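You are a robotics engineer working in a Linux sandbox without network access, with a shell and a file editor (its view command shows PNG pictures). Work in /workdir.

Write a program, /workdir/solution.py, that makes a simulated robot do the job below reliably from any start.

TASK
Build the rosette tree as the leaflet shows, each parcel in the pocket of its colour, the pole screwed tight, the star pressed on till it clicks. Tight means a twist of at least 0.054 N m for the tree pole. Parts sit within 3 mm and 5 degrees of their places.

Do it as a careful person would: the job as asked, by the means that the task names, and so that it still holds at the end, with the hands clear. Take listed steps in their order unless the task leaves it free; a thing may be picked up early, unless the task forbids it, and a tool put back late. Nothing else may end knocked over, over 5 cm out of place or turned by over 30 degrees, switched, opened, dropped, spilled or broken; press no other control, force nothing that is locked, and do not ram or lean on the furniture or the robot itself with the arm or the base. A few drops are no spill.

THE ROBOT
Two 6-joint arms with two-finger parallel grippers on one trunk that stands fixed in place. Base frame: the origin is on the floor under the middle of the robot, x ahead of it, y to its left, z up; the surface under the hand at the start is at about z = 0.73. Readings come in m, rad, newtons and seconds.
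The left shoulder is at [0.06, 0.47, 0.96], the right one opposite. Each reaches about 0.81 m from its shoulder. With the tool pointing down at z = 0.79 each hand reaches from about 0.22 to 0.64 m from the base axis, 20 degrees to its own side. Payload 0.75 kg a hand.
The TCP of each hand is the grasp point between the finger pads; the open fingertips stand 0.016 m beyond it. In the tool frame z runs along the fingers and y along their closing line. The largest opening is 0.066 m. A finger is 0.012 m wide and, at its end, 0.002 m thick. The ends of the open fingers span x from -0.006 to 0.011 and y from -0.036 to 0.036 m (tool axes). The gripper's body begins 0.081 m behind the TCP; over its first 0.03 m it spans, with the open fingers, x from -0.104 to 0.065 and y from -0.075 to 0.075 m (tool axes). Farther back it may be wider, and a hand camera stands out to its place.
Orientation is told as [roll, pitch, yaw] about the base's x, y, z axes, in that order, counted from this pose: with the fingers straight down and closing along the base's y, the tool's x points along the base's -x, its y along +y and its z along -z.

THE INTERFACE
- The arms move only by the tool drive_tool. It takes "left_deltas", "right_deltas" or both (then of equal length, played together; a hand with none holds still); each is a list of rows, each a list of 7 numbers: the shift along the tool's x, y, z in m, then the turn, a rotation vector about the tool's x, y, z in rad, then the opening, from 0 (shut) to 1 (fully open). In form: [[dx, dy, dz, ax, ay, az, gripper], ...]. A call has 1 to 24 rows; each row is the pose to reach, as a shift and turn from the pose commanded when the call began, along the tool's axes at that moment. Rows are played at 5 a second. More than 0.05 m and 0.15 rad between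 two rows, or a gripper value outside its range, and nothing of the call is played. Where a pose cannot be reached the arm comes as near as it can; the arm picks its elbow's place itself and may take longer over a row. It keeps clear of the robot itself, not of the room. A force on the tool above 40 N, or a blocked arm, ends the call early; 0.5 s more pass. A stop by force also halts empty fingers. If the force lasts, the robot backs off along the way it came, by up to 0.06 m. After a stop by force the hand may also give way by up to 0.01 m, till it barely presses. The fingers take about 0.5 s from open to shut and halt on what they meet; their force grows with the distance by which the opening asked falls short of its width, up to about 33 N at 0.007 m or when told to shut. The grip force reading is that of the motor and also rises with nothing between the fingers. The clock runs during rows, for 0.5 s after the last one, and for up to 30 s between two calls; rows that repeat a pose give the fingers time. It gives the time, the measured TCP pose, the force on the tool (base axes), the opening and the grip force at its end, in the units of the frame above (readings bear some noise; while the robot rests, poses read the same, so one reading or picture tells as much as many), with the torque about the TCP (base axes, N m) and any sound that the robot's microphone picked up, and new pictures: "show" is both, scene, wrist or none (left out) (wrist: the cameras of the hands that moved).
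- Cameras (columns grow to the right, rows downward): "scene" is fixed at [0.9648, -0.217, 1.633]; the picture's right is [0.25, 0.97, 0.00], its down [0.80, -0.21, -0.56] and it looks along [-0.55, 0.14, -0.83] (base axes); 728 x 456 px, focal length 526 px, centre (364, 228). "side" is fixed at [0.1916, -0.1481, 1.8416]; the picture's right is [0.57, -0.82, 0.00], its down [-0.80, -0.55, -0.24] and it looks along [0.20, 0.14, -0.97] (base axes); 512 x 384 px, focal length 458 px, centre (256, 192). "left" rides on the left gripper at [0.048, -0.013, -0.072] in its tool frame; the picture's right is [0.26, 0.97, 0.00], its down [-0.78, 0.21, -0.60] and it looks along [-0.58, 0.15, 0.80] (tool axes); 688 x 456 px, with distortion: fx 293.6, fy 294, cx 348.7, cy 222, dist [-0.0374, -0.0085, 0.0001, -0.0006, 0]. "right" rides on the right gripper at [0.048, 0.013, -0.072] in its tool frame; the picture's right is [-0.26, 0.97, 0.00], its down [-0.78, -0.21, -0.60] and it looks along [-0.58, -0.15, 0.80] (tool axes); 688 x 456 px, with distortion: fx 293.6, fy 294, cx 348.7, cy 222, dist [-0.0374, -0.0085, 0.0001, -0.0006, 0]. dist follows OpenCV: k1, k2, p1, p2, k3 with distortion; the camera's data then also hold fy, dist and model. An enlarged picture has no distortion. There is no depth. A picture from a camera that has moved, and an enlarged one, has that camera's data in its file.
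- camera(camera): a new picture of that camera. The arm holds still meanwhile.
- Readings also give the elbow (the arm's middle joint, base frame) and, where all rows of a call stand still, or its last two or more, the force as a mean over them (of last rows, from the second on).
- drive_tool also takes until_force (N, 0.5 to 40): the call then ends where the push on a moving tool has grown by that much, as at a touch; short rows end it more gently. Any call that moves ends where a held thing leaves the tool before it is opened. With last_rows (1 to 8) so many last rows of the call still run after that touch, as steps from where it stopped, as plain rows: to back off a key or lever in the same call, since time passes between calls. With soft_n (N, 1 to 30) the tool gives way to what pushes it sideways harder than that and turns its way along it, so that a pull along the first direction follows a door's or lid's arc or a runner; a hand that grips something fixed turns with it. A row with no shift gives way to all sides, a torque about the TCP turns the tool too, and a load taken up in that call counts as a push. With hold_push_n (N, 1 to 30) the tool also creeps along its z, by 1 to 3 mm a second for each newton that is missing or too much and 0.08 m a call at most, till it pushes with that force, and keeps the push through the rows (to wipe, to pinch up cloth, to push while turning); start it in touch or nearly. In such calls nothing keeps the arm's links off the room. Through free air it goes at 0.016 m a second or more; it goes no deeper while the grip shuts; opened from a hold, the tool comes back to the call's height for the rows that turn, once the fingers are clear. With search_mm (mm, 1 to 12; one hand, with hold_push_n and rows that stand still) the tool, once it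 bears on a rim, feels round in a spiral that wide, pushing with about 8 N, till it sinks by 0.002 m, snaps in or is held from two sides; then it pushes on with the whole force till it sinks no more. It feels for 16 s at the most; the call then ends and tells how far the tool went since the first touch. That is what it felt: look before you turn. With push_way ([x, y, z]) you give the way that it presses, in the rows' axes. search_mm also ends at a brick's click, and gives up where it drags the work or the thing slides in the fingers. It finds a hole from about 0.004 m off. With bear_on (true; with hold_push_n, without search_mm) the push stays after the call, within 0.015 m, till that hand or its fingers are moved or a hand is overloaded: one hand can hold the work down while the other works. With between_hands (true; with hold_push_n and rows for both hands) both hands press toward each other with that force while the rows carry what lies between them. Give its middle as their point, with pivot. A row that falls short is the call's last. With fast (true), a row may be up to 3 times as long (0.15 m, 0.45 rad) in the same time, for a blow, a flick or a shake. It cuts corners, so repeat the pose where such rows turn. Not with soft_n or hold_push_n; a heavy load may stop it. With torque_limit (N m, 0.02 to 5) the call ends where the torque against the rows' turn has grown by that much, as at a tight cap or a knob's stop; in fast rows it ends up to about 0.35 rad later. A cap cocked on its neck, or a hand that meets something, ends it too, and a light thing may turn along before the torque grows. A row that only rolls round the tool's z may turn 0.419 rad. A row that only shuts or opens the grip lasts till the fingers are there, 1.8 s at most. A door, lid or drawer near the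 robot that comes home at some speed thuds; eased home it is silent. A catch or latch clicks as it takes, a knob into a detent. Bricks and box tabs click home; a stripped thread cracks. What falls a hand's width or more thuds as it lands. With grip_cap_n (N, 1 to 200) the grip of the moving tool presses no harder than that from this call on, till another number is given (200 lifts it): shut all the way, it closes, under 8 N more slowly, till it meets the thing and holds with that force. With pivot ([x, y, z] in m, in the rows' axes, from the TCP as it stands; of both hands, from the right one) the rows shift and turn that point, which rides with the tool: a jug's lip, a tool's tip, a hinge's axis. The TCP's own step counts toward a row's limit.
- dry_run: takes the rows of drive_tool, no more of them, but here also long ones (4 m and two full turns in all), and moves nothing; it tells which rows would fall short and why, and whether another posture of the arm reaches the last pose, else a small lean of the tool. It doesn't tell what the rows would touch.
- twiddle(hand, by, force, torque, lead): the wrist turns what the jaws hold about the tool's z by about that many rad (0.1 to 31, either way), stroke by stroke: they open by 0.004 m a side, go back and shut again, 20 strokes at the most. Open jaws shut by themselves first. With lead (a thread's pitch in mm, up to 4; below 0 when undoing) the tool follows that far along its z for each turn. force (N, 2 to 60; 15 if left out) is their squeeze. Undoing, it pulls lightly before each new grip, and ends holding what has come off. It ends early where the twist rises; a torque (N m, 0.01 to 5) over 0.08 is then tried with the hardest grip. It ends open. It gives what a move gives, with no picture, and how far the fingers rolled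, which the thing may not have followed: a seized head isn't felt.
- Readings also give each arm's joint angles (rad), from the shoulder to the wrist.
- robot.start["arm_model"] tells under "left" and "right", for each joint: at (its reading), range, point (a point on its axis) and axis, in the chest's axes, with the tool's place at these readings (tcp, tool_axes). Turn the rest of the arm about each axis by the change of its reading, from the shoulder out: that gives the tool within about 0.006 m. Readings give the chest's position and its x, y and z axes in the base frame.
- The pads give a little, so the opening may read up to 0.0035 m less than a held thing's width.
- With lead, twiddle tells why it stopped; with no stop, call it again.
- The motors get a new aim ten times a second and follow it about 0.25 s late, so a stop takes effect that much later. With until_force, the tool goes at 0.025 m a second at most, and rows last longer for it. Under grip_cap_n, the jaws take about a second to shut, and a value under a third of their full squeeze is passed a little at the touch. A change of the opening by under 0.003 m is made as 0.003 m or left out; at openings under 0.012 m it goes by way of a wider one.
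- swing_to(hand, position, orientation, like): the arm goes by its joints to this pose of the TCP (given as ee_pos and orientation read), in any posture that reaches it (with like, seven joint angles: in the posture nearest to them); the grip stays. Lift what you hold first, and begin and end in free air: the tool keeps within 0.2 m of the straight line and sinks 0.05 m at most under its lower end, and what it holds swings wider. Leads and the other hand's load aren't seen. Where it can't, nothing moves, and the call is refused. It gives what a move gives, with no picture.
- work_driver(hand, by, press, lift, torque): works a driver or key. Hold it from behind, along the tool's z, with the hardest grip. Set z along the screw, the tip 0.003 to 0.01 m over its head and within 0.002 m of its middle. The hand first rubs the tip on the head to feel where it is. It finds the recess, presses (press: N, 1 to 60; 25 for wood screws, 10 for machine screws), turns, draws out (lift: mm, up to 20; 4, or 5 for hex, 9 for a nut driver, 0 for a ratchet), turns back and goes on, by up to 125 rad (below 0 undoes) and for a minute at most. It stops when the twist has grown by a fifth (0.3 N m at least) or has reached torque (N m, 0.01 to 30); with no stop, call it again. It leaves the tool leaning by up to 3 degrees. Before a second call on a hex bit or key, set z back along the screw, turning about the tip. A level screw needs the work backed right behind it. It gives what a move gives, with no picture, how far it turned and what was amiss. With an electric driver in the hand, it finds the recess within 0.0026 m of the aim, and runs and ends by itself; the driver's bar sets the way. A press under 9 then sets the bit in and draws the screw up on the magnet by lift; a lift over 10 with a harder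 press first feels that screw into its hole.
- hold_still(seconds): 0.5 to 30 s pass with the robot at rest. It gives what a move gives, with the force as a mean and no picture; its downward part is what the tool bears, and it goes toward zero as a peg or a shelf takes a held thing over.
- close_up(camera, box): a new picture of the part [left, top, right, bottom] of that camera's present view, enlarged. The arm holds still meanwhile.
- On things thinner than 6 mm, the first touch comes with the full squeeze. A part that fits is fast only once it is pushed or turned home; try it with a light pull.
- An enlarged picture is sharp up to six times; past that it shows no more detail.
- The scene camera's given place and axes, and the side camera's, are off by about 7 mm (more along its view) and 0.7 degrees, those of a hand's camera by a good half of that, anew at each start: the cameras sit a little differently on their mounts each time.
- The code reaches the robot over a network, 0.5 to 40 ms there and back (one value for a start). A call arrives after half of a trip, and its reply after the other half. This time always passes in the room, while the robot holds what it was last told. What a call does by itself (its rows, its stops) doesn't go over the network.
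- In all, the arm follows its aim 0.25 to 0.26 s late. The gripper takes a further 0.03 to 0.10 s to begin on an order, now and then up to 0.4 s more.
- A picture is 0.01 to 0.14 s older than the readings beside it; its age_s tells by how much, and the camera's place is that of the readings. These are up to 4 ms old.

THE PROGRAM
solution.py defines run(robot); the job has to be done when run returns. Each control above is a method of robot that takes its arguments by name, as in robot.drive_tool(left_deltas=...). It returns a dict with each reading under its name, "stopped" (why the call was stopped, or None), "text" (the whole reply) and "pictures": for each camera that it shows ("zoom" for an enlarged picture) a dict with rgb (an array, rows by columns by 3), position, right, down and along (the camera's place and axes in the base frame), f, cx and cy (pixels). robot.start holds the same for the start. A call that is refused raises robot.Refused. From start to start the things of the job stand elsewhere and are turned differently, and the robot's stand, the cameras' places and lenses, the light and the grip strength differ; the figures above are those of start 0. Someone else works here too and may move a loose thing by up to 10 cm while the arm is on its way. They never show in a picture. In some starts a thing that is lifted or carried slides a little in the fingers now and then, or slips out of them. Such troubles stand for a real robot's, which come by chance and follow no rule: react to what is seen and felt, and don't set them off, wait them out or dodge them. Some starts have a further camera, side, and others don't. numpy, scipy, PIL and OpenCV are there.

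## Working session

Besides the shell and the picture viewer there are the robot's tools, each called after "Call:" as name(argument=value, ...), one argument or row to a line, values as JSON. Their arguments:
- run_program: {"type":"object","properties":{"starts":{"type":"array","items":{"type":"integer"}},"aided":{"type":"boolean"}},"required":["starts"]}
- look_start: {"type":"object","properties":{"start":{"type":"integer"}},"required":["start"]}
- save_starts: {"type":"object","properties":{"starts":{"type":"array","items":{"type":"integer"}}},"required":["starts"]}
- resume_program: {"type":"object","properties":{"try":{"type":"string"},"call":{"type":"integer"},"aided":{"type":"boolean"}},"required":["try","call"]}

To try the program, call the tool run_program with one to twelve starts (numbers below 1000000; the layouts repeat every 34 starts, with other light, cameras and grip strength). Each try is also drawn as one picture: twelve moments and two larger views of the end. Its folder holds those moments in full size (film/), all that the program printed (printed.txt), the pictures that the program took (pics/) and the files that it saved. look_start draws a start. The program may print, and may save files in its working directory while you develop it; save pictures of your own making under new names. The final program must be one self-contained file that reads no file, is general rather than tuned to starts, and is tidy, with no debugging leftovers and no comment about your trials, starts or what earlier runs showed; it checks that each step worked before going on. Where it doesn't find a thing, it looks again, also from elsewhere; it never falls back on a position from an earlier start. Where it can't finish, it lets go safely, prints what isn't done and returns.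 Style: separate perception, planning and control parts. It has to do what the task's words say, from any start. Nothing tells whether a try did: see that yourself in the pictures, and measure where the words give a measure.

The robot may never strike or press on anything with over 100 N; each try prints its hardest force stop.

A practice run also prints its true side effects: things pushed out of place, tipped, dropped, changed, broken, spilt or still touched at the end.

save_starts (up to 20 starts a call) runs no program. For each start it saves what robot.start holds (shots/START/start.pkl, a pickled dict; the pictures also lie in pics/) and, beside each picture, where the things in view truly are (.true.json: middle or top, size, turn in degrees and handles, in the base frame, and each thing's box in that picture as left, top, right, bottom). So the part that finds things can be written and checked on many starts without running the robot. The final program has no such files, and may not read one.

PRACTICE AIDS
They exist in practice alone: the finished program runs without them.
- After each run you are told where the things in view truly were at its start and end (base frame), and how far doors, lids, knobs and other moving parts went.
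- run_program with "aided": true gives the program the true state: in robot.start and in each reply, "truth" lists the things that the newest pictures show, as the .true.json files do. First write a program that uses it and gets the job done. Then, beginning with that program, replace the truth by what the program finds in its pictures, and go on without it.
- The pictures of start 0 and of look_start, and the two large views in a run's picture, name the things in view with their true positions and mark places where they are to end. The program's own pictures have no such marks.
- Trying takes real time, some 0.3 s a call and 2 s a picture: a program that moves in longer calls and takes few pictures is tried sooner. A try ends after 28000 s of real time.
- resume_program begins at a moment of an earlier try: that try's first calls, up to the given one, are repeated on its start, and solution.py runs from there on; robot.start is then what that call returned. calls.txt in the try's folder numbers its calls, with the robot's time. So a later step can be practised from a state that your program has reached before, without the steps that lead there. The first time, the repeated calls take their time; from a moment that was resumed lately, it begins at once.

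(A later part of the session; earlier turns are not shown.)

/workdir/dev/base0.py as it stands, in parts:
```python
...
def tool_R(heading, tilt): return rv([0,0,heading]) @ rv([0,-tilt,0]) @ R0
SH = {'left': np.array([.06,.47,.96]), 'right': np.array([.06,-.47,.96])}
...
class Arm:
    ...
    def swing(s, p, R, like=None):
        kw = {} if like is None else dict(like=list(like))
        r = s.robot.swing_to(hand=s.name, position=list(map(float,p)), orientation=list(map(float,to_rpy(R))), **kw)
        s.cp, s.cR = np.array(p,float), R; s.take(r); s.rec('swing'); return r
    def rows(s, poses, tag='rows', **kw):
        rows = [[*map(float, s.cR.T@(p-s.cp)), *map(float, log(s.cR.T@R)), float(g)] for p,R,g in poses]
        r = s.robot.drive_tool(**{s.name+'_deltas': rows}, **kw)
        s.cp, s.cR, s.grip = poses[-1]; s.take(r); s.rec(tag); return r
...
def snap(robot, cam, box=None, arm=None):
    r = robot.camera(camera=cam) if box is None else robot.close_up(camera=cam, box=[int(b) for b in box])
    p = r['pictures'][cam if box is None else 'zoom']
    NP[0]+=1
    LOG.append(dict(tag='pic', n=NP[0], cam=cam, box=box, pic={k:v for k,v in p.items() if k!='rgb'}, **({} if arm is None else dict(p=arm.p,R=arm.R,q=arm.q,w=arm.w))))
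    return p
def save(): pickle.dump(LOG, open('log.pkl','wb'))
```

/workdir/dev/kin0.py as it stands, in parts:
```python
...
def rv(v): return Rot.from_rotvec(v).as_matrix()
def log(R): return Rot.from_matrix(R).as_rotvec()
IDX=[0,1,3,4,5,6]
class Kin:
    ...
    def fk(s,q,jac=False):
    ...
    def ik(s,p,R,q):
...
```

View /workdir/tmp/a.png

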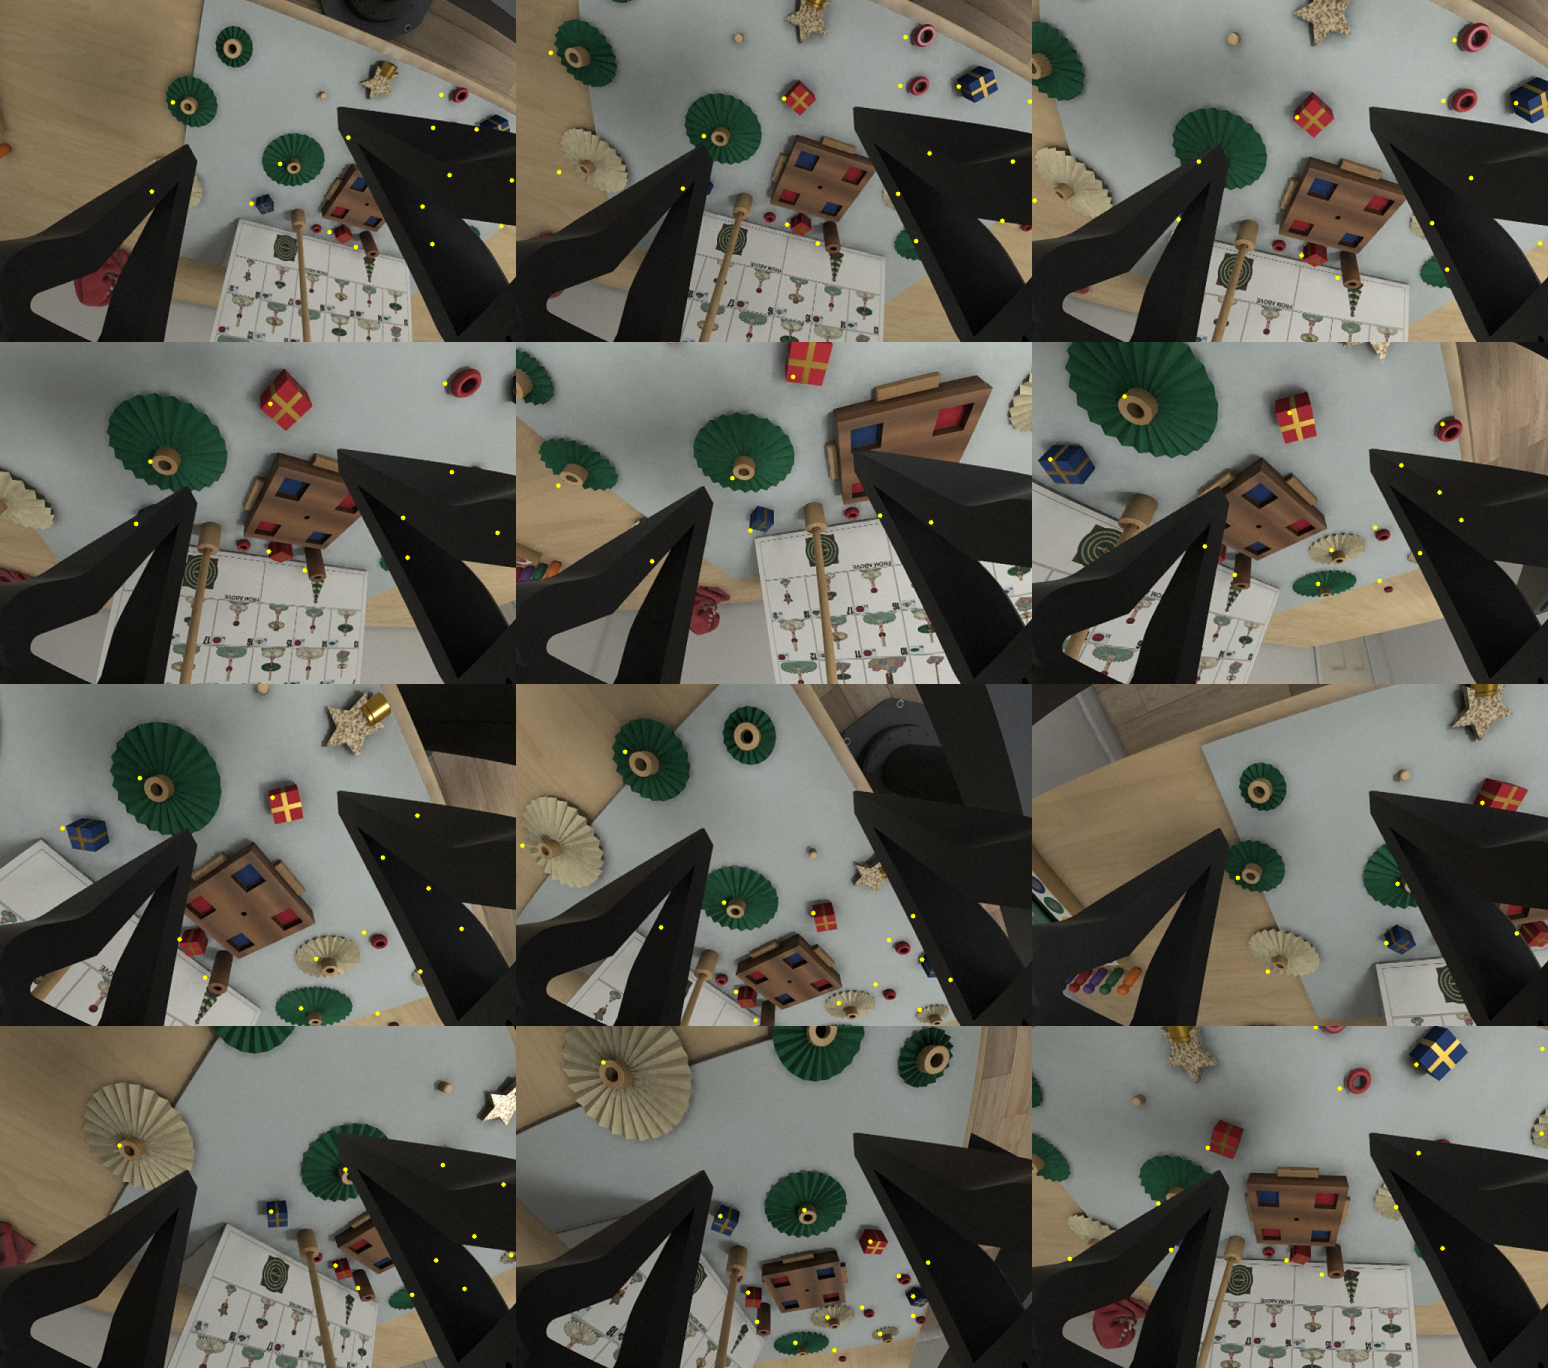

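```bash
cd /workdir; cat > dev/ba0.py <<'E'
import sys; sys.path.insert(0,'/workdir/dev')
from kin0 import *
import json,cv2,glob,time
from scipy.optimize import least_squares
from scipy.sparse import lil_matrix
def load(run):
    L=pickle.load(open(run+'/log.pkl','rb')); V=[]
    for r in L:
        if r['tag']=='pic' and r['box'] is None and r['cam'] in('left','right'):
            f=glob.glob(f"{run}/pics/{r['n']:03d}_{r['cam']}.png")
            V.append(r)
    fs=[f for f in sorted(glob.glob(run+'/pics/*.png')) if not f.split('/')[-1].startswith('000') and ('left' in f or 'right' in f)]
    assert len(fs)==len(V),(len(fs),len(V))
    for v,f in zip(V,fs):
        v['im']=cv2.imread(f); c=v['pic']
        v['Rc']=Rot.from_matrix(np.array([c['right'],c['down'],c['along']]).T).as_matrix(); v['pc']=np.array(c['position'])
    return V
def feats(v,sift):
    c=v['pic']; g=cv2.cvtColor(v['im'],cv2.COLOR_BGR2GRAY)
    dark=cv2.GaussianBlur(v['im'].max(2),(0,0),1.5)<0.33*np.percentile(g,80)
    dark=cv2.morphologyEx(dark.astype(np.uint8),cv2.MORPH_OPEN,np.ones((15,15)))
    m=1-cv2.dilate(dark,np.ones((17,17)))
    k,d=sift.detectAndCompute(g,m)
    uv=np.array([x.pt for x in k])
    K=np.array([[c['f'],0,c['cx']],[0,c['fy'],c['cy']],[0,0,1]])
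    v['uv']=uv; v['xy']=cv2.undistortPointsIter(uv[:,None],K,np.array(c['dist']),None,None,(3,20,1e-9))[:,0]; v['d']=np.sqrt(d/d.sum(1,keepdims=True)); v['sz']=np.array([x.size for x in k])
def tracks(V):
    sift=cv2.SIFT_create(1500,contrastThreshold=0.02,enable_precise_upscale=True)
    for v in V: feats(v,sift)
    par={}
    def find(a):
        while par.setdefault(a,a)!=a: a=par[a]
        return a
    for i in range(len(V)):
        for j in range(i):
            S=V[i]['d']@V[j]['d'].T; D=np.sqrt(np.maximum(2-2*S,0))
            b=D.argmin(1); s=np.partition(D,1,axis=1)
            ok=(s[:,0]<0.78*s[:,1])&(D.argmin(0)[b]==np.arange(len(b)))
            a=np.flatnonzero(ok); b=b[ok]
            if len(a)<15: continue
            E,m=cv2.findEssentialMat(V[i]['xy'][a],V[j]['xy'][b],np.eye(3),cv2.RANSAC,0.999,1.0/294)
            m=m.ravel()>0
            if m.sum()<12: continue
            for x,y in zip(a[m],b[m]): par[find((i,x))]=find((j,y))
    T={}
    for a in list(par): T.setdefault(find(a),[]).append(a)
    return [t for t in T.values() if len({i for i,_ in t})==len(t) and len(t)>=3]
def triangulate(P,R,xy):
    d=np.einsum('nij,nj->ni',R,np.c_[xy,np.ones(len(xy))]); d/=np.linalg.norm(d,axis=1)[:,None]
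    M=np.eye(3)-d[:,:,None]*d[:,None,:]
    return np.linalg.solve(M.sum(0)+1e-9*np.eye(3),np.einsum('nij,nj->i',M,P))
def bundle(V,T,model,x0,sig,iters=12,known=None):
    """model(x)->(P,R) for all views; Schur GN"""
    vi=np.array([i for t in T for i,_ in t]); ti=np.array([k for k,t in enumerate(T) for _ in t]); xy=np.array([V[i]['xy'][a] for t in T for i,a in t])
    x=x0.copy(); P,R=model(x)
    X=np.array([triangulate(P[vi[ti==k]],R[vi[ti==k]],xy[ti==k]) for k in range(len(T))])
    X0=X.copy()
    for it in range(iters):
        P,R=model(x)
        dP=np.zeros((len(V),6,len(x)))
        for k in range(len(x)):
            xx=x.copy(); xx[k]+=1e-6; P2,R2=model(xx)
            dP[:,:3,k]=(P2-P)/1e-6; dP[:,3:,k]=Rot.from_matrix(R2@R.transpose(0,2,1)).as_rotvec()/1e-6
        d=X[ti]-P[vi]; c=np.einsum('nji,nj->ni',R[vi],d); z=np.maximum(c[:,2],0.03)
        r=(c[:,:2]/z[:,None]-xy)*294
        A=np.zeros((len(r),2,3)); A[:,0,0]=A[:,1,1]=1/z; A[:,:,2]=-c[:,:2]/z[:,None]**2; A*=294
        JX=A@R[vi].transpose(0,2,1)
        Jc=np.concatenate([-JX,np.cross(JX,d[:,None,:])],2)
        Jx=Jc@dP[vi]
        sc=max(0.6,8*0.6**it); e=np.linalg.norm(r,axis=1); w=1/(1+(e/sc)**2)/0.4**2*(c[:,2]>0.03)
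        H=np.einsum('n,nai,naj->ij',w,Jx,Jx,optimize=True)+np.diag(1/sig**2); g=np.einsum('n,nai,na->i',w,Jx,r)+x/sig**2
        C=np.tile(np.eye(3)*1e2,(len(T),1,1)); np.add.at(C,ti,w[:,None,None]*np.einsum('nai,naj->nij',JX,JX))
        B=np.zeros((len(T),len(x),3)); np.add.at(B,ti,w[:,None,None]*np.einsum('nai,naj->nij',Jx,JX))
        h=np.zeros((len(T),3)); np.add.at(h,ti,w[:,None]*np.einsum('nai,na->ni',JX,r))
        if known is not None:
            for k,Xk in known.items():
                C[k]+=np.eye(3)/0.0005**2; h[k]+=(X[k]-Xk)/0.0005**2
        Ci=np.linalg.inv(C); BC=B@Ci
        S=H-np.einsum('kia,kja->ij',BC,B,optimize=True)
        dx=-np.linalg.solve(S,g-np.einsum('kia,ka->i',BC,h))
        X+=-np.einsum('kab,kb->ka',Ci,h+np.einsum('kia,i->ka',B,dx)); x+=dx
    print('obs',len(e),'median px',np.median(e).round(3),'inl',(e<1.5).mean().round(3))
    return x,X,e,vi,ti,np.linalg.inv(S)
E
cat > tmp/a3.py <<'E'
import sys; sys.path.insert(0,'dev')
from ba0 import *
V=load('runs/003_start5'); t0=time.time()
T=tracks(V); print(len(T),time.time()-t0,[len(v['uv']) for v in V])
st=pickle.load(open('shots/5/start.pkl','rb')); K=Kin(st['arm_model']['right'])
for v in V[:3]: print(v['R'].T@(v['pc']-v['p']), (v['R'].T@v['Rc']).T.ravel())
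P0=np.array([v['pc'] for v in V]); R0=np.array([v['Rc'] for v in V])
Q=np.array([K.ik(v['p'],v['R'],v['q'][IDX]) for v in V]); J=np.array([K.fk(q,True)[2] for q in Q]); Pt=np.array([v['p'] for v in V])
def free(x):
    x=x.reshape(-1,6); return P0+x[:,:3],Rot.from_rotvec(x[:,3:]).as_matrix()@R0
def joints(x):
    P=[];R=[]
    for q,pc,Rc in zip(Q,P0,R0):
        p0,r0=K.fk(q); p1,r1=K.fk(q+x[:6]); D=r1@r0.T
        P.append(p1+D@(pc-p0)+D@Rc@x[6:9]); R.append(D@Rc@rv(x[9:12]))
    return np.array(P),np.array(R)
x,X,e,vi,ti,C=bundle(V,T,joints,np.zeros(12),np.r_[.01,[.05]*5,[.004]*3,[.007]*3])
print(x,np.sqrt(np.diag(C)),time.time()-t0)
P1,R1=joints(x); print([np.median(e[vi==i]).round(2) for i in range(len(V))])
P0,R0=P1,R1
x,X,e,vi,ti,C=bundle(V,T,free,np.zeros(6*len(V)),np.tile(np.r_[[.003]*3,[.01]*3],len(V)))
print(np.c_[x.reshape(-1,6)*1e3, np.bincount(vi)].round(1))
P1,R1=free(x)
TT=json.load(open('shots/5/pics/000_scene.true.json'))['things']
out=[]
for v,p,R in list(zip(V,P1,R1))[:12]:
    im=v['im'].copy(); c=v['pic']
    for t in TT:
        Y=np.array(t['centre']); Y[2]=t['foot_top_z'][1]
        y=R.T@(Y-p)
        if y[2]>0.02 and np.hypot(*y[:2])/y[2]<1.6:
            uv,_=cv2.projectPoints(y[None],np.zeros(3),np.zeros(3),np.array([[c['f'],0,c['cx']],[0,c['fy'],c['cy']],[0,0,1]]),np.array(c['dist']))
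            cv2.circle(im,tuple(uv.ravel().astype(int).tolist()),2,(0,255,255),-1)
    out.append(cv2.resize(im,None,fx=0.75,fy=0.75,interpolation=cv2.INTER_AREA))
cv2.imwrite('tmp/a.png',np.vstack([np.hstack(out[k:k+3]) for k in (0,3,6,9)]))
E
python3 tmp/a3.py
```

```text
662 12.130332469940186 [1105, 1118, 956, 932, 1072, 891, 894, 865, 777, 1002, 1150, 978, 967, 1049, 1269, 1063, 1081]
[ 0.0487  0.0133 -0.072 ] [-0.2538  0.9673 -0.0014 -0.7762 -0.2045 -0.5964 -0.5772 -0.1503  0.8027]
[ 0.0487  0.0137 -0.0721] [-0.2553  0.9669  0.0004 -0.7762 -0.2047 -0.5964 -0.5765 -0.1525  0.8027]
[ 0.0488  0.0137 -0.0721] [-0.2547  0.967  -0.0005 -0.776  -0.2047 -0.5966 -0.577  -0.1516  0.8025]
obs 2778 median px 0.413 inl 0.832
[ 0.0008  0.0061 -0.0038 -0.0241  0.0398  0.0461 -0.0001 -0.0023  0.0017 -0.0069 -0.0034 -0.0046] [0.005  0.0011 0.0005 0.0001 0.0002 0.0068 0.0004 0.0001 0.0001 0.0003 0.0041 0.0054] 12.733714818954468
[np.float64(0.57), np.float64(0.29), np.float64(0.82), np.float64(0.37), np.float64(0.24), np.float64(0.33), np.float64(0.28), np.float64(0.43), np.float64(0.17), np.float64(0.22), np.float64(0.84), np.float64(0.25), np.float64(0.32), np.float64(0.68), np.float64(0.28), np.float64(0.29), np.float64(1.49)]
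obs 2778 median px 0.245 inl 0.888
[[  0.6   1.    0.2  -0.3  -0.2  -1.7 203. ]
 [ -0.3  -0.    0.3  -0.4   0.1  -0.4 278. ]
 [  0.7   0.2   1.1  -0.3   1.5  -0.4 227. ]
 [ -0.1  -0.3   0.6  -1.1   1.2   0.4 217. ]
 [ -0.1   0.1  -0.2  -1.7  -1.3  -1.  156. ]
 [  0.   -0.1   0.2   0.3   0.4  -1.1 157. ]
 [  0.1  -0.2   0.3  -0.5   0.9  -0.3 162. ]
 [ -0.3  -0.3  -0.8   1.7  -1.2   0.1  99. ]
 [ -0.1  -1.5   0.    4.1   0.3   1.3  75. ]
 [ -0.5   0.   -0.7   1.5  -1.5  -0.9 121. ]
 [  0.9   0.3  -0.1  -0.1   0.6   1.4  40. ]
 [ -0.5   0.    0.   -1.2  -0.5  -0.5 185. ]
 [ -0.5  -0.1  -0.1  -1.1  -0.2  -0.9 110. ]
 [  0.1   0.7  -0.1  -1.8  -1.4   0.5 204. ]
 [ -0.   -0.1   0.4  -1.8  -0.3  -0.8 193. ]
 [  0.1  -0.2  -0.1   0.1  -1.   -0.5 137. ]
 [ -0.1   0.4  -0.9  -0.7   1.9   1.3 214. ]]
```

View /workdir/tmp/a.png

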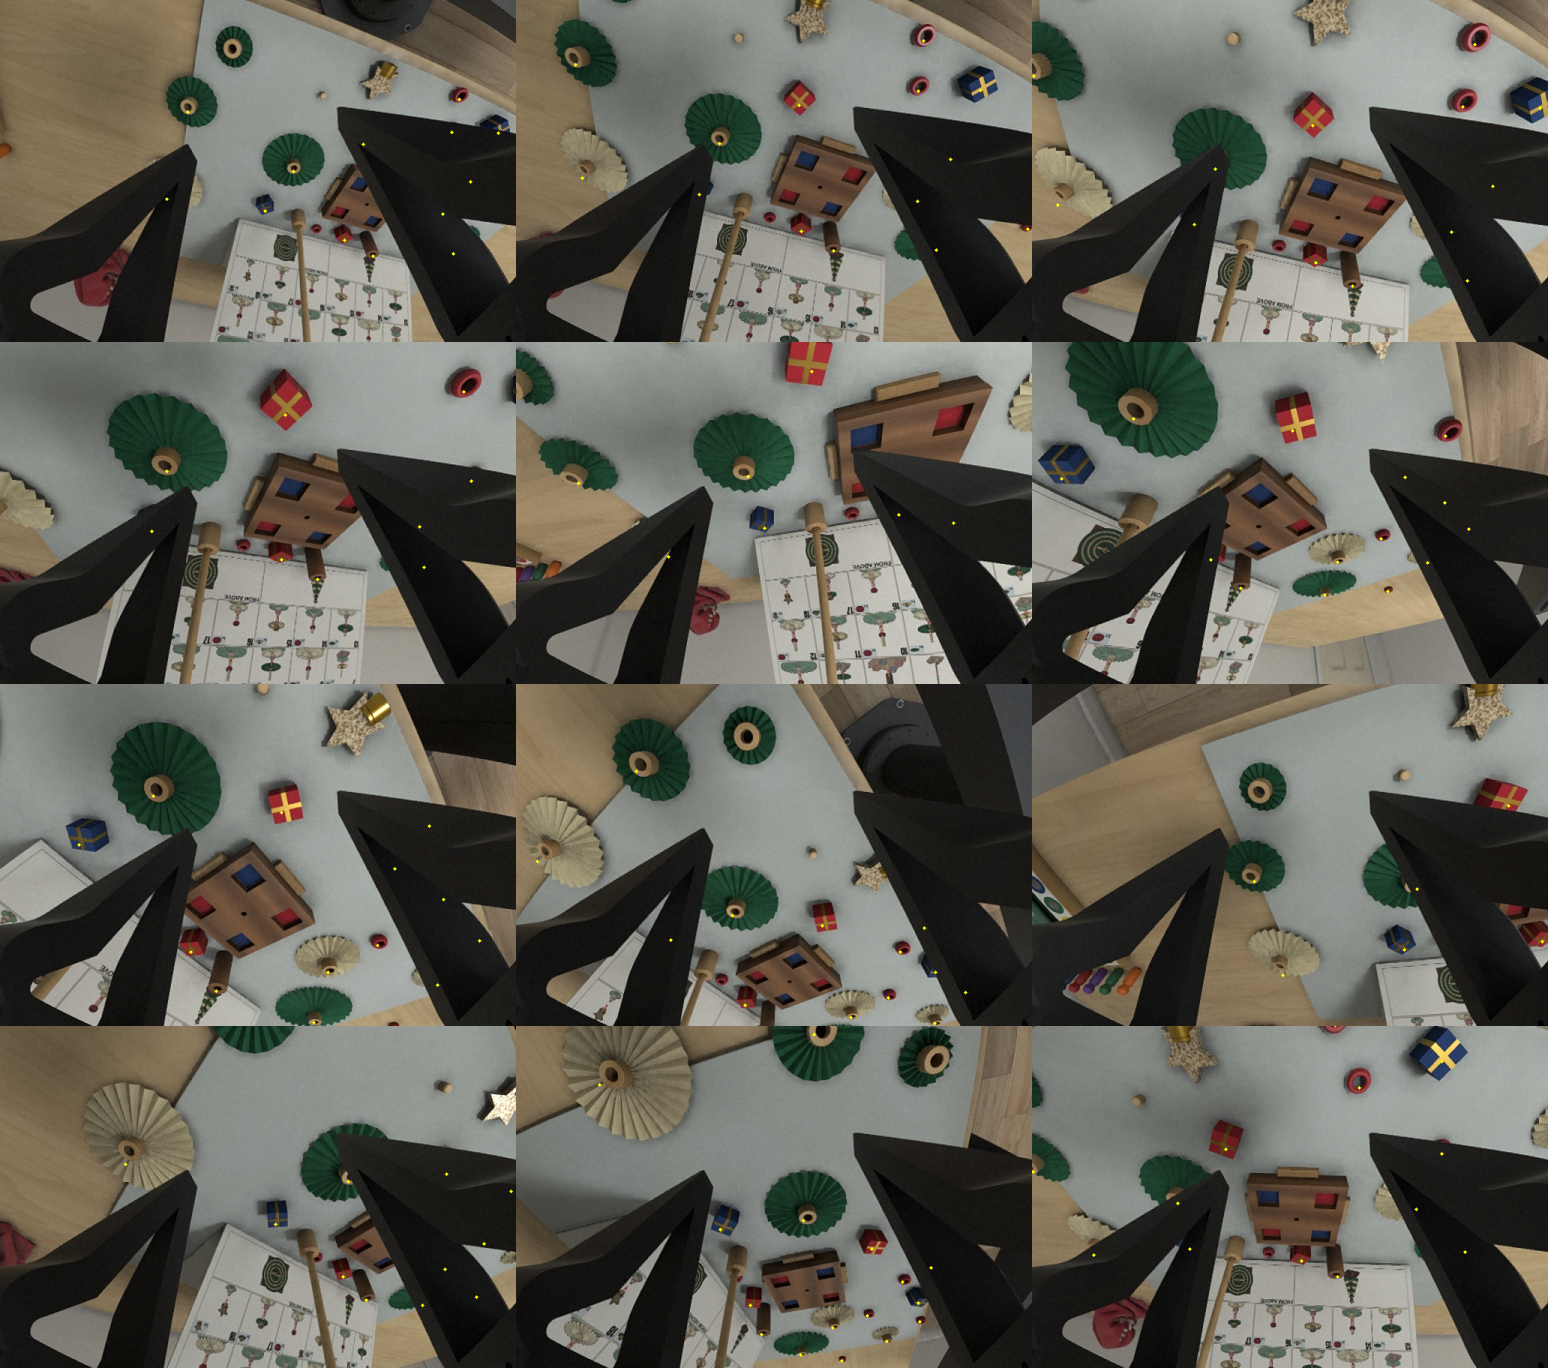

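```bash
cd /workdir; cat > dev/ik0.py <<'E'
SIGN={'left':np.array([-1,1,1,-1,1,-1.]),'right':np.ones(6)}
def Rz(a): c,s=np.cos(a),np.sin(a); return np.array([[c,-s,0],[s,c,0],[0,0,1.]])
def Ry(a): c,s=np.cos(a),np.sin(a); return np.array([[c,0,s],[0,1.,0],[-s,0,c]])
LT=0.1997
def fk(side,q):
    A=Rz(q[0]); B=A@Ry(q[1]); C=A@Ry(q[1]+q[2]); R=C@Rz(q[3])@Ry(q[4])@Rz(q[5])
    return SH[side]+B@[.06,0,.3]+C[:,2]*.3+R[:,2]*LT,R
def ik(side,p,R,near=None):
    w=p-LT*R[:,2]-SH[side]; q0=np.arctan2(w[1],w[0]); r=np.hypot(w[0],w[1]); d=np.linalg.norm(w); L1=np.hypot(.06,.3); a=np.arctan2(.06,.3)
    c=(d*d-L1*L1-.09)/(2*L1*.3)
    if abs(c)>1: return None
    b=np.arccos(c); q1=np.arctan2(r,w[2])-np.arctan2(.3*np.sin(b),L1+.3*np.cos(b))-a; q2=b+a
    M=(Rz(q0)@Ry(q1+q2)).T@R
    q4=np.arccos(np.clip(M[2,2],-1,1)); q3=np.arctan2(M[1,2],M[0,2]); 
    if abs(q3)>np.pi/2: q3-=np.sign(q3)*np.pi; q4=-q4
    N=(Rz(q3)@Ry(q4)).T@M
    return np.array([q0,q1,q2,q3,q4,np.arctan2(N[1,0],N[0,0])])
def seven(side,q): return np.insert(q*SIGN[side],2,0.)
def six(side,q7): return np.delete(np.array(q7),2)*SIGN[side]
E
cat > dev/e2.py <<'E'
def goq(a,q,hold=3,step=0.1):
    q0=a.qc
    n=max(1,int(np.ceil(np.abs(q-q0).sum()/0.22)))
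    while True:
        poses=[(*fk(a.name,q0+(q-q0)*k/n),a.grip) for k in range(1,n+1)]
        P=[(a.cp,a.cR,0)]+poses
        if all(np.linalg.norm(u[0]-v[0])<0.048 and np.linalg.norm(log(u[1].T@v[1]))<0.145 for u,v in zip(P,P[1:])): break
        n+=1
    poses+=[poses[-1]]*hold
    for i in range(0,len(poses),24): a.rows(poses[i:i+24],'goq')
    a.qc=q; print('   dq',((six(a.name,a.q)-q)*1e3).round(0))
def run(robot):
    A={n:Arm(robot,n) for n in('left','right')}
    rng=np.random.default_rng(1)
    for n,a in A.items():
        s=1 if n=='left' else -1
        p=np.array([0.25,0.5*s,1.1]); R=tool_R(0,0.3); a.qc=ik(n,p,R); a.swing(p,R,seven(n,a.qc))
    for n,a in A.items():
        s=1 if n=='left' else -1
        park=a.qc.copy(); k=0
        while k<45:
            p=np.array([rng.uniform(.26,.43),s*rng.uniform(-.12,.42),rng.uniform(.87,1.05)])
            if k%3==0: p[2]=0.86
            aim=np.arctan2(-0.05-p[1],0.62-p[0])+rng.normal()*0.35
            R=tool_R(aim,rng.uniform(-0.2,1.1) if p[2]>0.9 else rng.uniform(-.1,.75))
            q=ik(n,p,R)
            if q is None or q[2]<0.45 or q[2]>2.8 or abs(q[4])>1.8 or abs(q[5])>2.5: continue
            path=np.array([fk(n,a.qc+(q-a.qc)*t)[0] for t in np.linspace(0,1,15)])
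            if path[:,2].min()<0.85 or path[:,0].max()>0.45: continue
            goq(a,q); snap(robot,n,arm=a); k+=1
        goq(a,park)
    save()
E
cat dev/base0.py dev/ik0.py dev/e2.py > solution.py
```

```text
(no output)
```

Call:
run_program(
  starts=[5,0,8],
)

```text
start 5: the program ran to its end; ended at 454 s after 213 calls; force stops 0; side effects: none; picture: runs/004_start5/film.png
truly, at the start (base frame, m): red toy parcel middle [0.36, -0.136, 0.751], turned 157.0 degrees; blue toy parcel middle [0.276, 0.049, 0.751], turned -32.0 degrees; red toy parcel middle [0.569, -0.052, 0.751], turned -116.0 degrees; blue toy parcel middle [0.545, -0.234, 0.751], turned 135.0 degrees; tree trunk middle [0.567, 0.004, 0.764], turned -104.0 degrees; giant green rosette middle [0.532, 0.202, 0.751], turned -90.0 degrees; red spacer bead middle [0.443, 0.367, 0.735], turned 123.0 degrees; huge cream rosette middle [0.571, -0.416, 0.749], turned -99.0 degrees; red spacer bead middle [0.367, 0.095, 0.744], turned 81.0 degrees; large green rosette middle [0.442, -0.217, 0.75], turned -90.0 degrees; red spacer bead middle [0.251, 0.173, 0.744], turned -5.0 degrees; medium cream rosette middle [0.442, 0.09, 0.75], turned -90.0 degrees; red spacer bead middle [0.256, -0.035, 0.744], turned -129.0 degrees; small green rosette middle [0.395, -0.4, 0.75], turned 68.0 degrees; red spacer bead middle [0.302, -0.008, 0.744], turned -50.0 degrees; little cream rosette middle [0.328, 0.219, 0.749], turned 49.0 degrees
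truly, at the end (base frame, m): red toy parcel middle [0.36, -0.136, 0.751], turned 157.0 degrees; blue toy parcel middle [0.276, 0.049, 0.751], turned -32.0 degrees; red toy parcel middle [0.569, -0.052, 0.751], turned -116.0 degrees; blue toy parcel middle [0.545, -0.234, 0.751], turned 135.0 degrees; tree trunk middle [0.567, 0.004, 0.764], turned -104.0 degrees; giant green rosette middle [0.532, 0.202, 0.751], turned -90.0 degrees; red spacer bead middle [0.443, 0.367, 0.735], turned 123.0 degrees; huge cream rosette middle [0.571, -0.416, 0.749], turned -99.0 degrees; red spacer bead middle [0.367, 0.095, 0.744], turned 81.0 degrees; large green rosette middle [0.442, -0.217, 0.75], turned -90.0 degrees; red spacer bead middle [0.251, 0.173, 0.744], turned -5.0 degrees; medium cream rosette middle [0.442, 0.09, 0.75], turned -90.0 degrees; red spacer bead middle [0.256, -0.035, 0.744], turned -129.0 degrees; small green rosette middle [0.395, -0.4, 0.75], turned 68.0 degrees; red spacer bead middle [0.302, -0.008, 0.744], turned -50.0 degrees; little cream rosette middle [0.328, 0.219, 0.749], turned 49.0 degrees
8. 11. -0. -5. -2.]
goq right t 417.5 cmd [0.2634 0.0309 0.926 ] err mm [ 0.5 -3.6 -7.7] deg [-1.03  0.26 -0.24] F [ -5.5 -20.2  -3.7] T [ 0.26 -0.13  0.07] w 0.066 q [ 1.279  0.663  0.     1.072 -0.271  1.377  1.415] 
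   dq [-3.  8. 12.  0. -1.  2.]
goq right t 420.3 cmd [0.41   0.008  0.9711] err mm [ -3.   -0.6 -10.5] deg [-0.9   1.08  0.41] F [ -8.3 -23.6  -1. ] T [0.17 0.12 0.27] w 0.066 q [ 1.23   0.859  0.     0.852 -1.     1.48   1.653] 
   dq [ 2.  7. 17. 14. -6. -2.]
goq right t 422.9 cmd [0.2643 0.0293 0.86  ] err mm [ -0.5  -5.9 -25.8] deg [-2.79  1.08 -0.23] F [ 8.4 22.7 -2.7] T [-0.29  0.01 -0.01] w 0.066 q [ 1.239  0.815  0.     1.068 -0.168  1.323  1.66 ] 
   dq [-4. 53. -6.  3.  6. -2.]
goq right t 427.8 cmd [ 0.3034 -0.2829  0.9346] err mm [-1.5 -0.7 -7.6] deg [-1.1   1.37  0.07] F [ 9.1  9.5 -0.3] T [-0.15  0.25 -0.07] w 0.066 q [ 0.759 -0.19   0.     2.267 -0.206  0.873  0.726] 
   dq [-0. 26. -3.  5.  7. -4.]
goq right t 431.2 cmd [ 0.3156 -0.2672  0.9276] err mm [-1.6 -0.6 -8.2] deg [-0.87  1.03  0.07] F [ 7.7  6.7 -1.3] T [-0.07  0.16  0.  ] w 0.066 q [ 0.599 -0.237  0.     2.403  0.239  0.527 -0.436] 
   dq [ 3. 24. -1. -7.  1.  5.]
goq right t 434.6 cmd [ 0.4109 -0.276   0.86  ] err mm [-4.7 -1.5 -4.2] deg [-0.38  0.78  0.05] F [-11.9  -3.8   1.4] T [-0.03 -0.31 -0.03] w 0.066 q [ 0.38   0.25   0.     2.002  0.363  0.78  -1.274] 
   dq [ 2.  3. 12. -6. -1.  6.]
goq right t 439.7 cmd [ 0.3617 -0.1494  0.9445] err mm [-1.7 -3.7 -6. ] deg [-0.52  0.86 -0.04] F [ -8.3 -10.7  -2.6] T [ 0.3  -0.06  0.07] w 0.066 q [ 0.902  0.26   0.     1.655 -0.215  1.147  1.171] 
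   dq [-5.  5. 13.  8. -1. -9.]
goq right t 445.1 cmd [ 0.352  -0.2353  0.8994] err mm [ -2.3   0.  -10.8] deg [-1.    1.71  0.14] F [12.   6.2 -3.4] T [-0.04  0.2   0.2 ] w 0.066 q [ 0.415  0.079  0.     2.222  0.836  0.719 -1.206] 
goq right t 447.4 cmd [ 0.3632 -0.2734  0.8935] err mm [ -1.7  -0.2 -10.2] deg [-0.62  1.57  0.39] F [11.1  4.6 -4.6] T [0.09 0.18 0.24] w 0.066 q [ 0.288  0.026  0.     2.367  1.103  0.613 -1.812] 
   dq [  0.  32.  -6. -11.   4.   2.]
goq right t 452.8 cmd [ 0.25 -0.5   1.1 ] err mm [ 1.1  0.8 -7.8] deg [0.49 1.32 0.66] F [ 1.4  1.  -7.6] T [ 0.02 -0.28  0.04] w 0.066 q [-0.227 -0.723  0.     2.093  0.073  1.504 -0.232] 
goq right t 453.9 cmd [ 0.25 -0.5   1.1 ] err mm [ 1.   0.1 -7.2] deg [0.38 1.32 0.52] F [ 2.4  0.8 -6.8] T [ 0.02 -0.27  0.04] w 0.066 q [-0.229 -0.723  0.     2.091  0.072  1.506 -0.232] 
   dq [ -4.  16.  12.   6.  -3. -12.]

start 0: the program ran to its end; ended at 450 s after 213 calls; force stops 0; side effects: none; picture: runs/004_start0/film.png
truly, at the start (base frame, m): red toy parcel middle [0.318, -0.072, 0.751], turned -155.0 degrees; blue toy parcel middle [0.427, -0.046, 0.751], turned -165.0 degrees; red toy parcel middle [0.321, -0.022, 0.751], turned -6.0 degrees; blue toy parcel middle [0.343, -0.232, 0.751], turned 9.0 degrees; tree trunk middle [0.616, 0.114, 0.764], turned 150.0 degrees; giant green rosette middle [0.578, 0.24, 0.751], turned 95.0 degrees; red spacer bead middle [0.413, 0.221, 0.744], turned 21.0 degrees; huge cream rosette middle [0.611, -0.36, 0.751], turned 88.0 degrees; red spacer bead middle [0.328, 0.241, 0.744], turned -9.0 degrees; large green rosette middle [0.492, -0.217, 0.75], turned -90.0 degrees; red spacer bead middle [0.337, 0.279, 0.744], turned -85.0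 degrees; medium cream rosette middle [0.428, 0.086, 0.75], turned 88.0 degrees; red spacer bead middle [0.412, -0.005, 0.744], turned -90.0 degrees; small green rosette middle [0.464, -0.419, 0.747], turned 159.0 degrees; red spacer bead middle [0.386, -0.063, 0.744], turned 180.0 degrees; little cream rosette middle [0.445, 0.31, 0.745], turned -69.0 degrees
truly, at the end (base frame, m): red toy parcel middle [0.318, -0.072, 0.751], turned -155.0 degrees; blue toy parcel middle [0.427, -0.046, 0.751], turned -165.0 degrees; red toy parcel middle [0.321, -0.022, 0.751], turned -6.0 degrees; blue toy parcel middle [0.343, -0.232, 0.751], turned 9.0 degrees; tree trunk middle [0.616, 0.114, 0.764], turned 150.0 degrees; giant green rosette middle [0.578, 0.24, 0.751], turned 95.0 degrees; red spacer bead middle [0.413, 0.221, 0.744], turned 21.0 degrees; huge cream rosette middle [0.611, -0.36, 0.751], turned 88.0 degrees; red spacer bead middle [0.328, 0.241, 0.744], turned -9.0 degrees; large green rosette middle [0.492, -0.217, 0.75], turned -90.0 degrees; red spacer bead middle [0.337, 0.279, 0.744], turned -85.0 degrees; medium cream rosette middle [0.428, 0.086, 0.75], turned 88.0 degrees; red spacer bead middle [0.412, -0.005, 0.744], turned -90.0 degrees; small green rosette middle [0.464, -0.419, 0.747], turned 159.0 degrees; red spacer bead middle [0.386, -0.063, 0.744], turned 180.0 degrees; little cream rosette middle [0.445, 0.31, 0.745], turned -69.0 degrees

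   dq [-5.  3. 14.  2. -8. -2.]
goq right t 414.3 cmd [0.2634 0.0309 0.926 ] err mm [ 1.  -2.6 -7.1] deg [-0.75  0.35 -0.22] F [ -4.8 -18.1  -3.5] T [ 0.37 -0.18  0.07] w 0.0659 q [ 1.279  0.665  0.     1.066 -0.269  1.377  1.414] 
   dq [-3. 10.  6.  2. -1.  1.]
goq right t 417.0 cmd [0.41   0.008  0.9711] err mm [-3.2 -0.1 -9.3] deg [-0.93  0.97  0.35] F [ -7.2 -21.5  -1.7] T [0.24 0.09 0.31] w 0.0659 q [ 1.23   0.859  0.     0.848 -1.002  1.484  1.651] 
   dq [ 2.  7. 13. 12. -2. -4.]
goq right t 419.6 cmd [0.2643 0.0293 0.86  ] err mm [ -2.4  -5.4 -26.7] deg [-3.06  0.86  0.02] F [ 8.2 22.1 -2.8] T [-0.41  0.07  0.03] w 0.0659 q [ 1.244  0.817  0.     1.068 -0.173  1.325  1.662] 
   dq [ 1. 55. -6. -2.  8. -0.]
goq right t 424.5 cmd [ 0.3034 -0.2829  0.9346] err mm [-1.2  0.8 -8.2] deg [-1.1   1.38 -0.39] F [8.9 8.6 0.3] T [-0.28  0.31 -0.13] w 0.0659 q [ 0.764 -0.183  0.     2.264 -0.209  0.873  0.738] 
   dq [ 5. 33. -6.  2.  7.  8.]
goq right t 427.8 cmd [ 0.3156 -0.2672  0.9276] err mm [-1.5 -0.3 -8.2] deg [-0.79  1.29  0.03] F [10.   6.6 -1.1] T [-0.12  0.41  0.04] w 0.0659 q [ 0.599 -0.236  0.     2.403  0.244  0.529 -0.438] 
   dq [ 3. 25. -1. -2.  3.  3.]
goq right t 431.2 cmd [ 0.4109 -0.276   0.86  ] err mm [-2.9 -0.8 -3.3] deg [-0.47  0.58 -0.01] F [-9.8 -2.8  0.5] T [ 0.   -0.39 -0.09] w 0.0659 q [ 0.38   0.251  0.     1.993  0.361  0.784 -1.271] 
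   dq [ 2.  4.  3. -8.  3.  9.]
goq right t 436.3 cmd [ 0.3617 -0.1494  0.9445] err mm [-1.3 -3.  -5.3] deg [-0.26  0.7  -0.1 ] F [ -6.7 -10.5  -2.1] T [ 0.37 -0.12  0.11] w 0.0659 q [ 0.901  0.258  0.     1.653 -0.213  1.145  1.171] 
   dq [-6.  3. 11. 10. -3. -9.]
goq right t 441.6 cmd [ 0.352  -0.2353  0.8994] err mm [ -3.1   0.  -11.1] deg [-1.23  1.88  0.43] F [11.4  5.2 -3.3] T [0.   0.3  0.26] w 0.0659 q [ 0.417  0.08   0.     2.22   0.829  0.724 -1.201] 
goq right t 443.9 cmd [ 0.3632 -0.2734  0.8935] err mm [ -3.3   0.3 -10.9] deg [-0.69  1.69  0.29] F [11.4  4.4 -4.1] T [0.13 0.29 0.31] w 0.0659 q [ 0.291  0.024  0.     2.372  1.108  0.607 -1.81 ] 
   dq [ 3. 30. -1. -6. -2.  4.]
goq right t 449.3 cmd [ 0.25 -0.5   1.1 ] err mm [ 1.6  1.3 -7.7] deg [0.16 1.26 0.56] F [ 2.4  0.7 -7.4] T [ 0.   -0.4   0.05] w 0.0659 q [-0.216 -0.723  0.     2.093  0.065  1.503 -0.222] 
goq right t 450.4 cmd [ 0.25 -0.5   1.1 ] err mm [ 1.3  0.8 -7.3] deg [0.16 1.26 0.45] F [ 3.1  0.6 -4.5] T [-0.04 -0.42  0.02] w 0.0659 q [-0.218 -0.723  0.     2.091  0.065  1.504 -0.222] 
   dq [ 7. 16. 12. -1. -5. -2.]

start 8: the program ran to its end; ended at 451 s after 213 calls; force stops 0; side effects: none; picture: runs/004_start8/film.png
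truly, at the start (base frame, m): red toy parcel middle [0.4, -0.055, 0.751], turned -57.0 degrees; blue toy parcel middle [0.314, 0.113, 0.751], turned -72.0 degrees; red toy parcel middle [0.301, 0.001, 0.751], turned -58.0 degrees; blue toy parcel middle [0.624, -0.02, 0.751], turned -53.0 degrees; tree trunk middle [0.576, 0.132, 0.764], turned 25.0 degrees; giant green rosette middle [0.637, 0.313, 0.751], turned 76.0 degrees; red spacer bead middle [0.47, 0.341, 0.74], turned 163.0 degrees; huge cream rosette middle [0.585, -0.364, 0.75], turned 128.0 degrees; red spacer bead middle [0.37, 0.238, 0.744], turned 103.0 degrees; large green rosette middle [0.507, -0.175, 0.75], turned 171.0 degrees; red spacer bead middle [0.421, 0.349, 0.735], turned 46.0 degrees; medium cream rosette middle [0.428, 0.133, 0.75], turned -177.0 degrees; red spacer bead middle [0.505, 0.109, 0.744], turned 51.0 degrees; small green rosette middle [0.439, -0.333, 0.75], turned 79.0 degrees; red spacer bead middle [0.346, 0.057, 0.744], turned -22.0 degrees; little cream rosette middle [0.331, 0.306, 0.749], turned -75.0 degrees
truly, at the end (base frame, m): red toy parcel middle [0.4, -0.055, 0.751], turned -57.0 degrees; blue toy parcel middle [0.314, 0.113, 0.751], turned -72.0 degrees; red toy parcel middle [0.301, 0.001, 0.751], turned -58.0 degrees; blue toy parcel middle [0.624, -0.02, 0.751], turned -53.0 degrees; tree trunk middle [0.576, 0.132, 0.764], turned 25.0 degrees; giant green rosette middle [0.637, 0.313, 0.751], turned 76.0 degrees; red spacer bead middle [0.47, 0.341, 0.74], turned 163.0 degrees; huge cream rosette middle [0.585, -0.364, 0.75], turned 128.0 degrees; red spacer bead middle [0.37, 0.238, 0.744], turned 103.0 degrees; large green rosette middle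 [0.507, -0.175, 0.75], turned 171.0 degrees; red spacer bead middle [0.421, 0.349, 0.735], turned 46.0 degrees; medium cream rosette middle [0.428, 0.133, 0.75], turned -177.0 degrees; red spacer bead middle [0.505, 0.109, 0.744], turned 51.0 degrees; small green rosette middle [0.439, -0.333, 0.75], turned 79.0 degrees; red spacer bead middle [0.346, 0.057, 0.744], turned -22.0 degrees; little cream rosette middle [0.331, 0.306, 0.749], turned -75.0 degrees
2.  3. 16. -0. -1.  3.]
goq right t 414.4 cmd [0.2634 0.0309 0.926 ] err mm [-0.  -2.4 -6.1] deg [-0.77  0.06 -0.22] F [ -3.9 -20.   -2.4] T [ 0.25 -0.17  0.04] w 0.0661 q [ 1.283  0.661  0.     1.068 -0.274  1.377  1.417] 
   dq [ 1.  6.  8. -3. -1.  4.]
goq right t 417.2 cmd [0.41   0.008  0.9711] err mm [-3.  -0.8 -9.7] deg [-1.05  1.01  0.27] F [ -8.  -21.9  -1. ] T [0.18 0.15 0.21] w 0.0661 q [ 1.23   0.86   0.     0.846 -1.002  1.485  1.649] 
   dq [ 2.  8. 11. 12. -1. -6.]
goq right t 419.7 cmd [0.2643 0.0293 0.86  ] err mm [ -1.   -6.6 -24.8] deg [-2.73  0.61  0.03] F [ 8.2 21.7 -3.2] T [-0.34  0.04  0.  ] w 0.0661 q [ 1.243  0.808  0.     1.079 -0.176  1.318  1.663] 
   dq [-0. 46.  5. -5.  1.  1.]
goq right t 424.6 cmd [ 0.3034 -0.2829  0.9346] err mm [-1.6 -0.3 -7.5] deg [-0.85  1.24 -0.28] F [7.7 8.7 0.2] T [-0.12  0.29 -0.12] w 0.0661 q [ 0.761 -0.192  0.     2.269 -0.206  0.871  0.731] 
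   dq [ 2. 24. -1.  5.  5.  1.]
goq right t 428.0 cmd [ 0.3156 -0.2672  0.9276] err mm [-2.2 -0.8 -8.2] deg [-1.17  1.29  0.3 ] F [ 9.   7.2 -0.6] T [-0.23  0.26  0.1 ] w 0.0661 q [ 0.6   -0.236  0.     2.402  0.234  0.534 -0.433] 
   dq [  4.  25.  -2. -12.   8.   8.]
goq right t 431.3 cmd [ 0.4109 -0.276   0.86  ] err mm [-4.1 -1.6 -4.3] deg [-0.31  0.83 -0.05] F [-11.   -2.2   0.3] T [-0.02 -0.32 -0.05] w 0.0661 q [ 0.377  0.253  0.     1.998  0.368  0.782 -1.279] 
   dq [-1.  6.  8. -1.  1.  1.]
goq right t 436.5 cmd [ 0.3617 -0.1494  0.9445] err mm [-2.3 -3.2 -6.5] deg [-0.44  0.68 -0.08] F [ -6.9 -10.4  -2.6] T [ 0.31 -0.07  0.07] w 0.0661 q [ 0.904  0.26   0.     1.656 -0.218  1.143  1.178] 
   dq [-3.  5. 14.  5. -5. -2.]
goq right t 441.8 cmd [ 0.352  -0.2353  0.8994] err mm [ -1.9  -0.6 -10.5] deg [-1.    1.52  0.46] F [11.6  4.4 -3.7] T [-0.02  0.19  0.23] w 0.0661 q [ 0.414  0.077  0.     2.222  0.833  0.721 -1.208] 
goq right t 444.1 cmd [ 0.3632 -0.2734  0.8935] err mm [-2.7 -0.5 -9.9] deg [-0.45  1.69  0.25] F [10.6  3.  -3.3] T [0.09 0.21 0.28] w 0.0661 q [ 0.288  0.023  0.     2.372  1.107  0.611 -1.808] 
   dq [ 0. 29. -1. -7.  2.  6.]
goq right t 449.5 cmd [ 0.25 -0.5   1.1 ] err mm [ 1.8  2.6 -7.1] deg [0.49 1.26 0.43] F [ 1.7  0.9 -6.9] T [ 0.04 -0.31  0.03] w 0.0661 q [-0.211 -0.723  0.     2.091  0.066  1.504 -0.213] 
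goq right t 450.6 cmd [ 0.25 -0.5   1.1 ] err mm [ 1.4  2.1 -6.3] deg [0.38 1.2  0.23] F [ 2.3 -1.5 -6.9] T [ 0.05 -0.29  0.08] w 0.0661 q [-0.211 -0.724  0.     2.087  0.065  1.508 -0.209] 
   dq [14. 15.  8. -1. -1. 11.]
```

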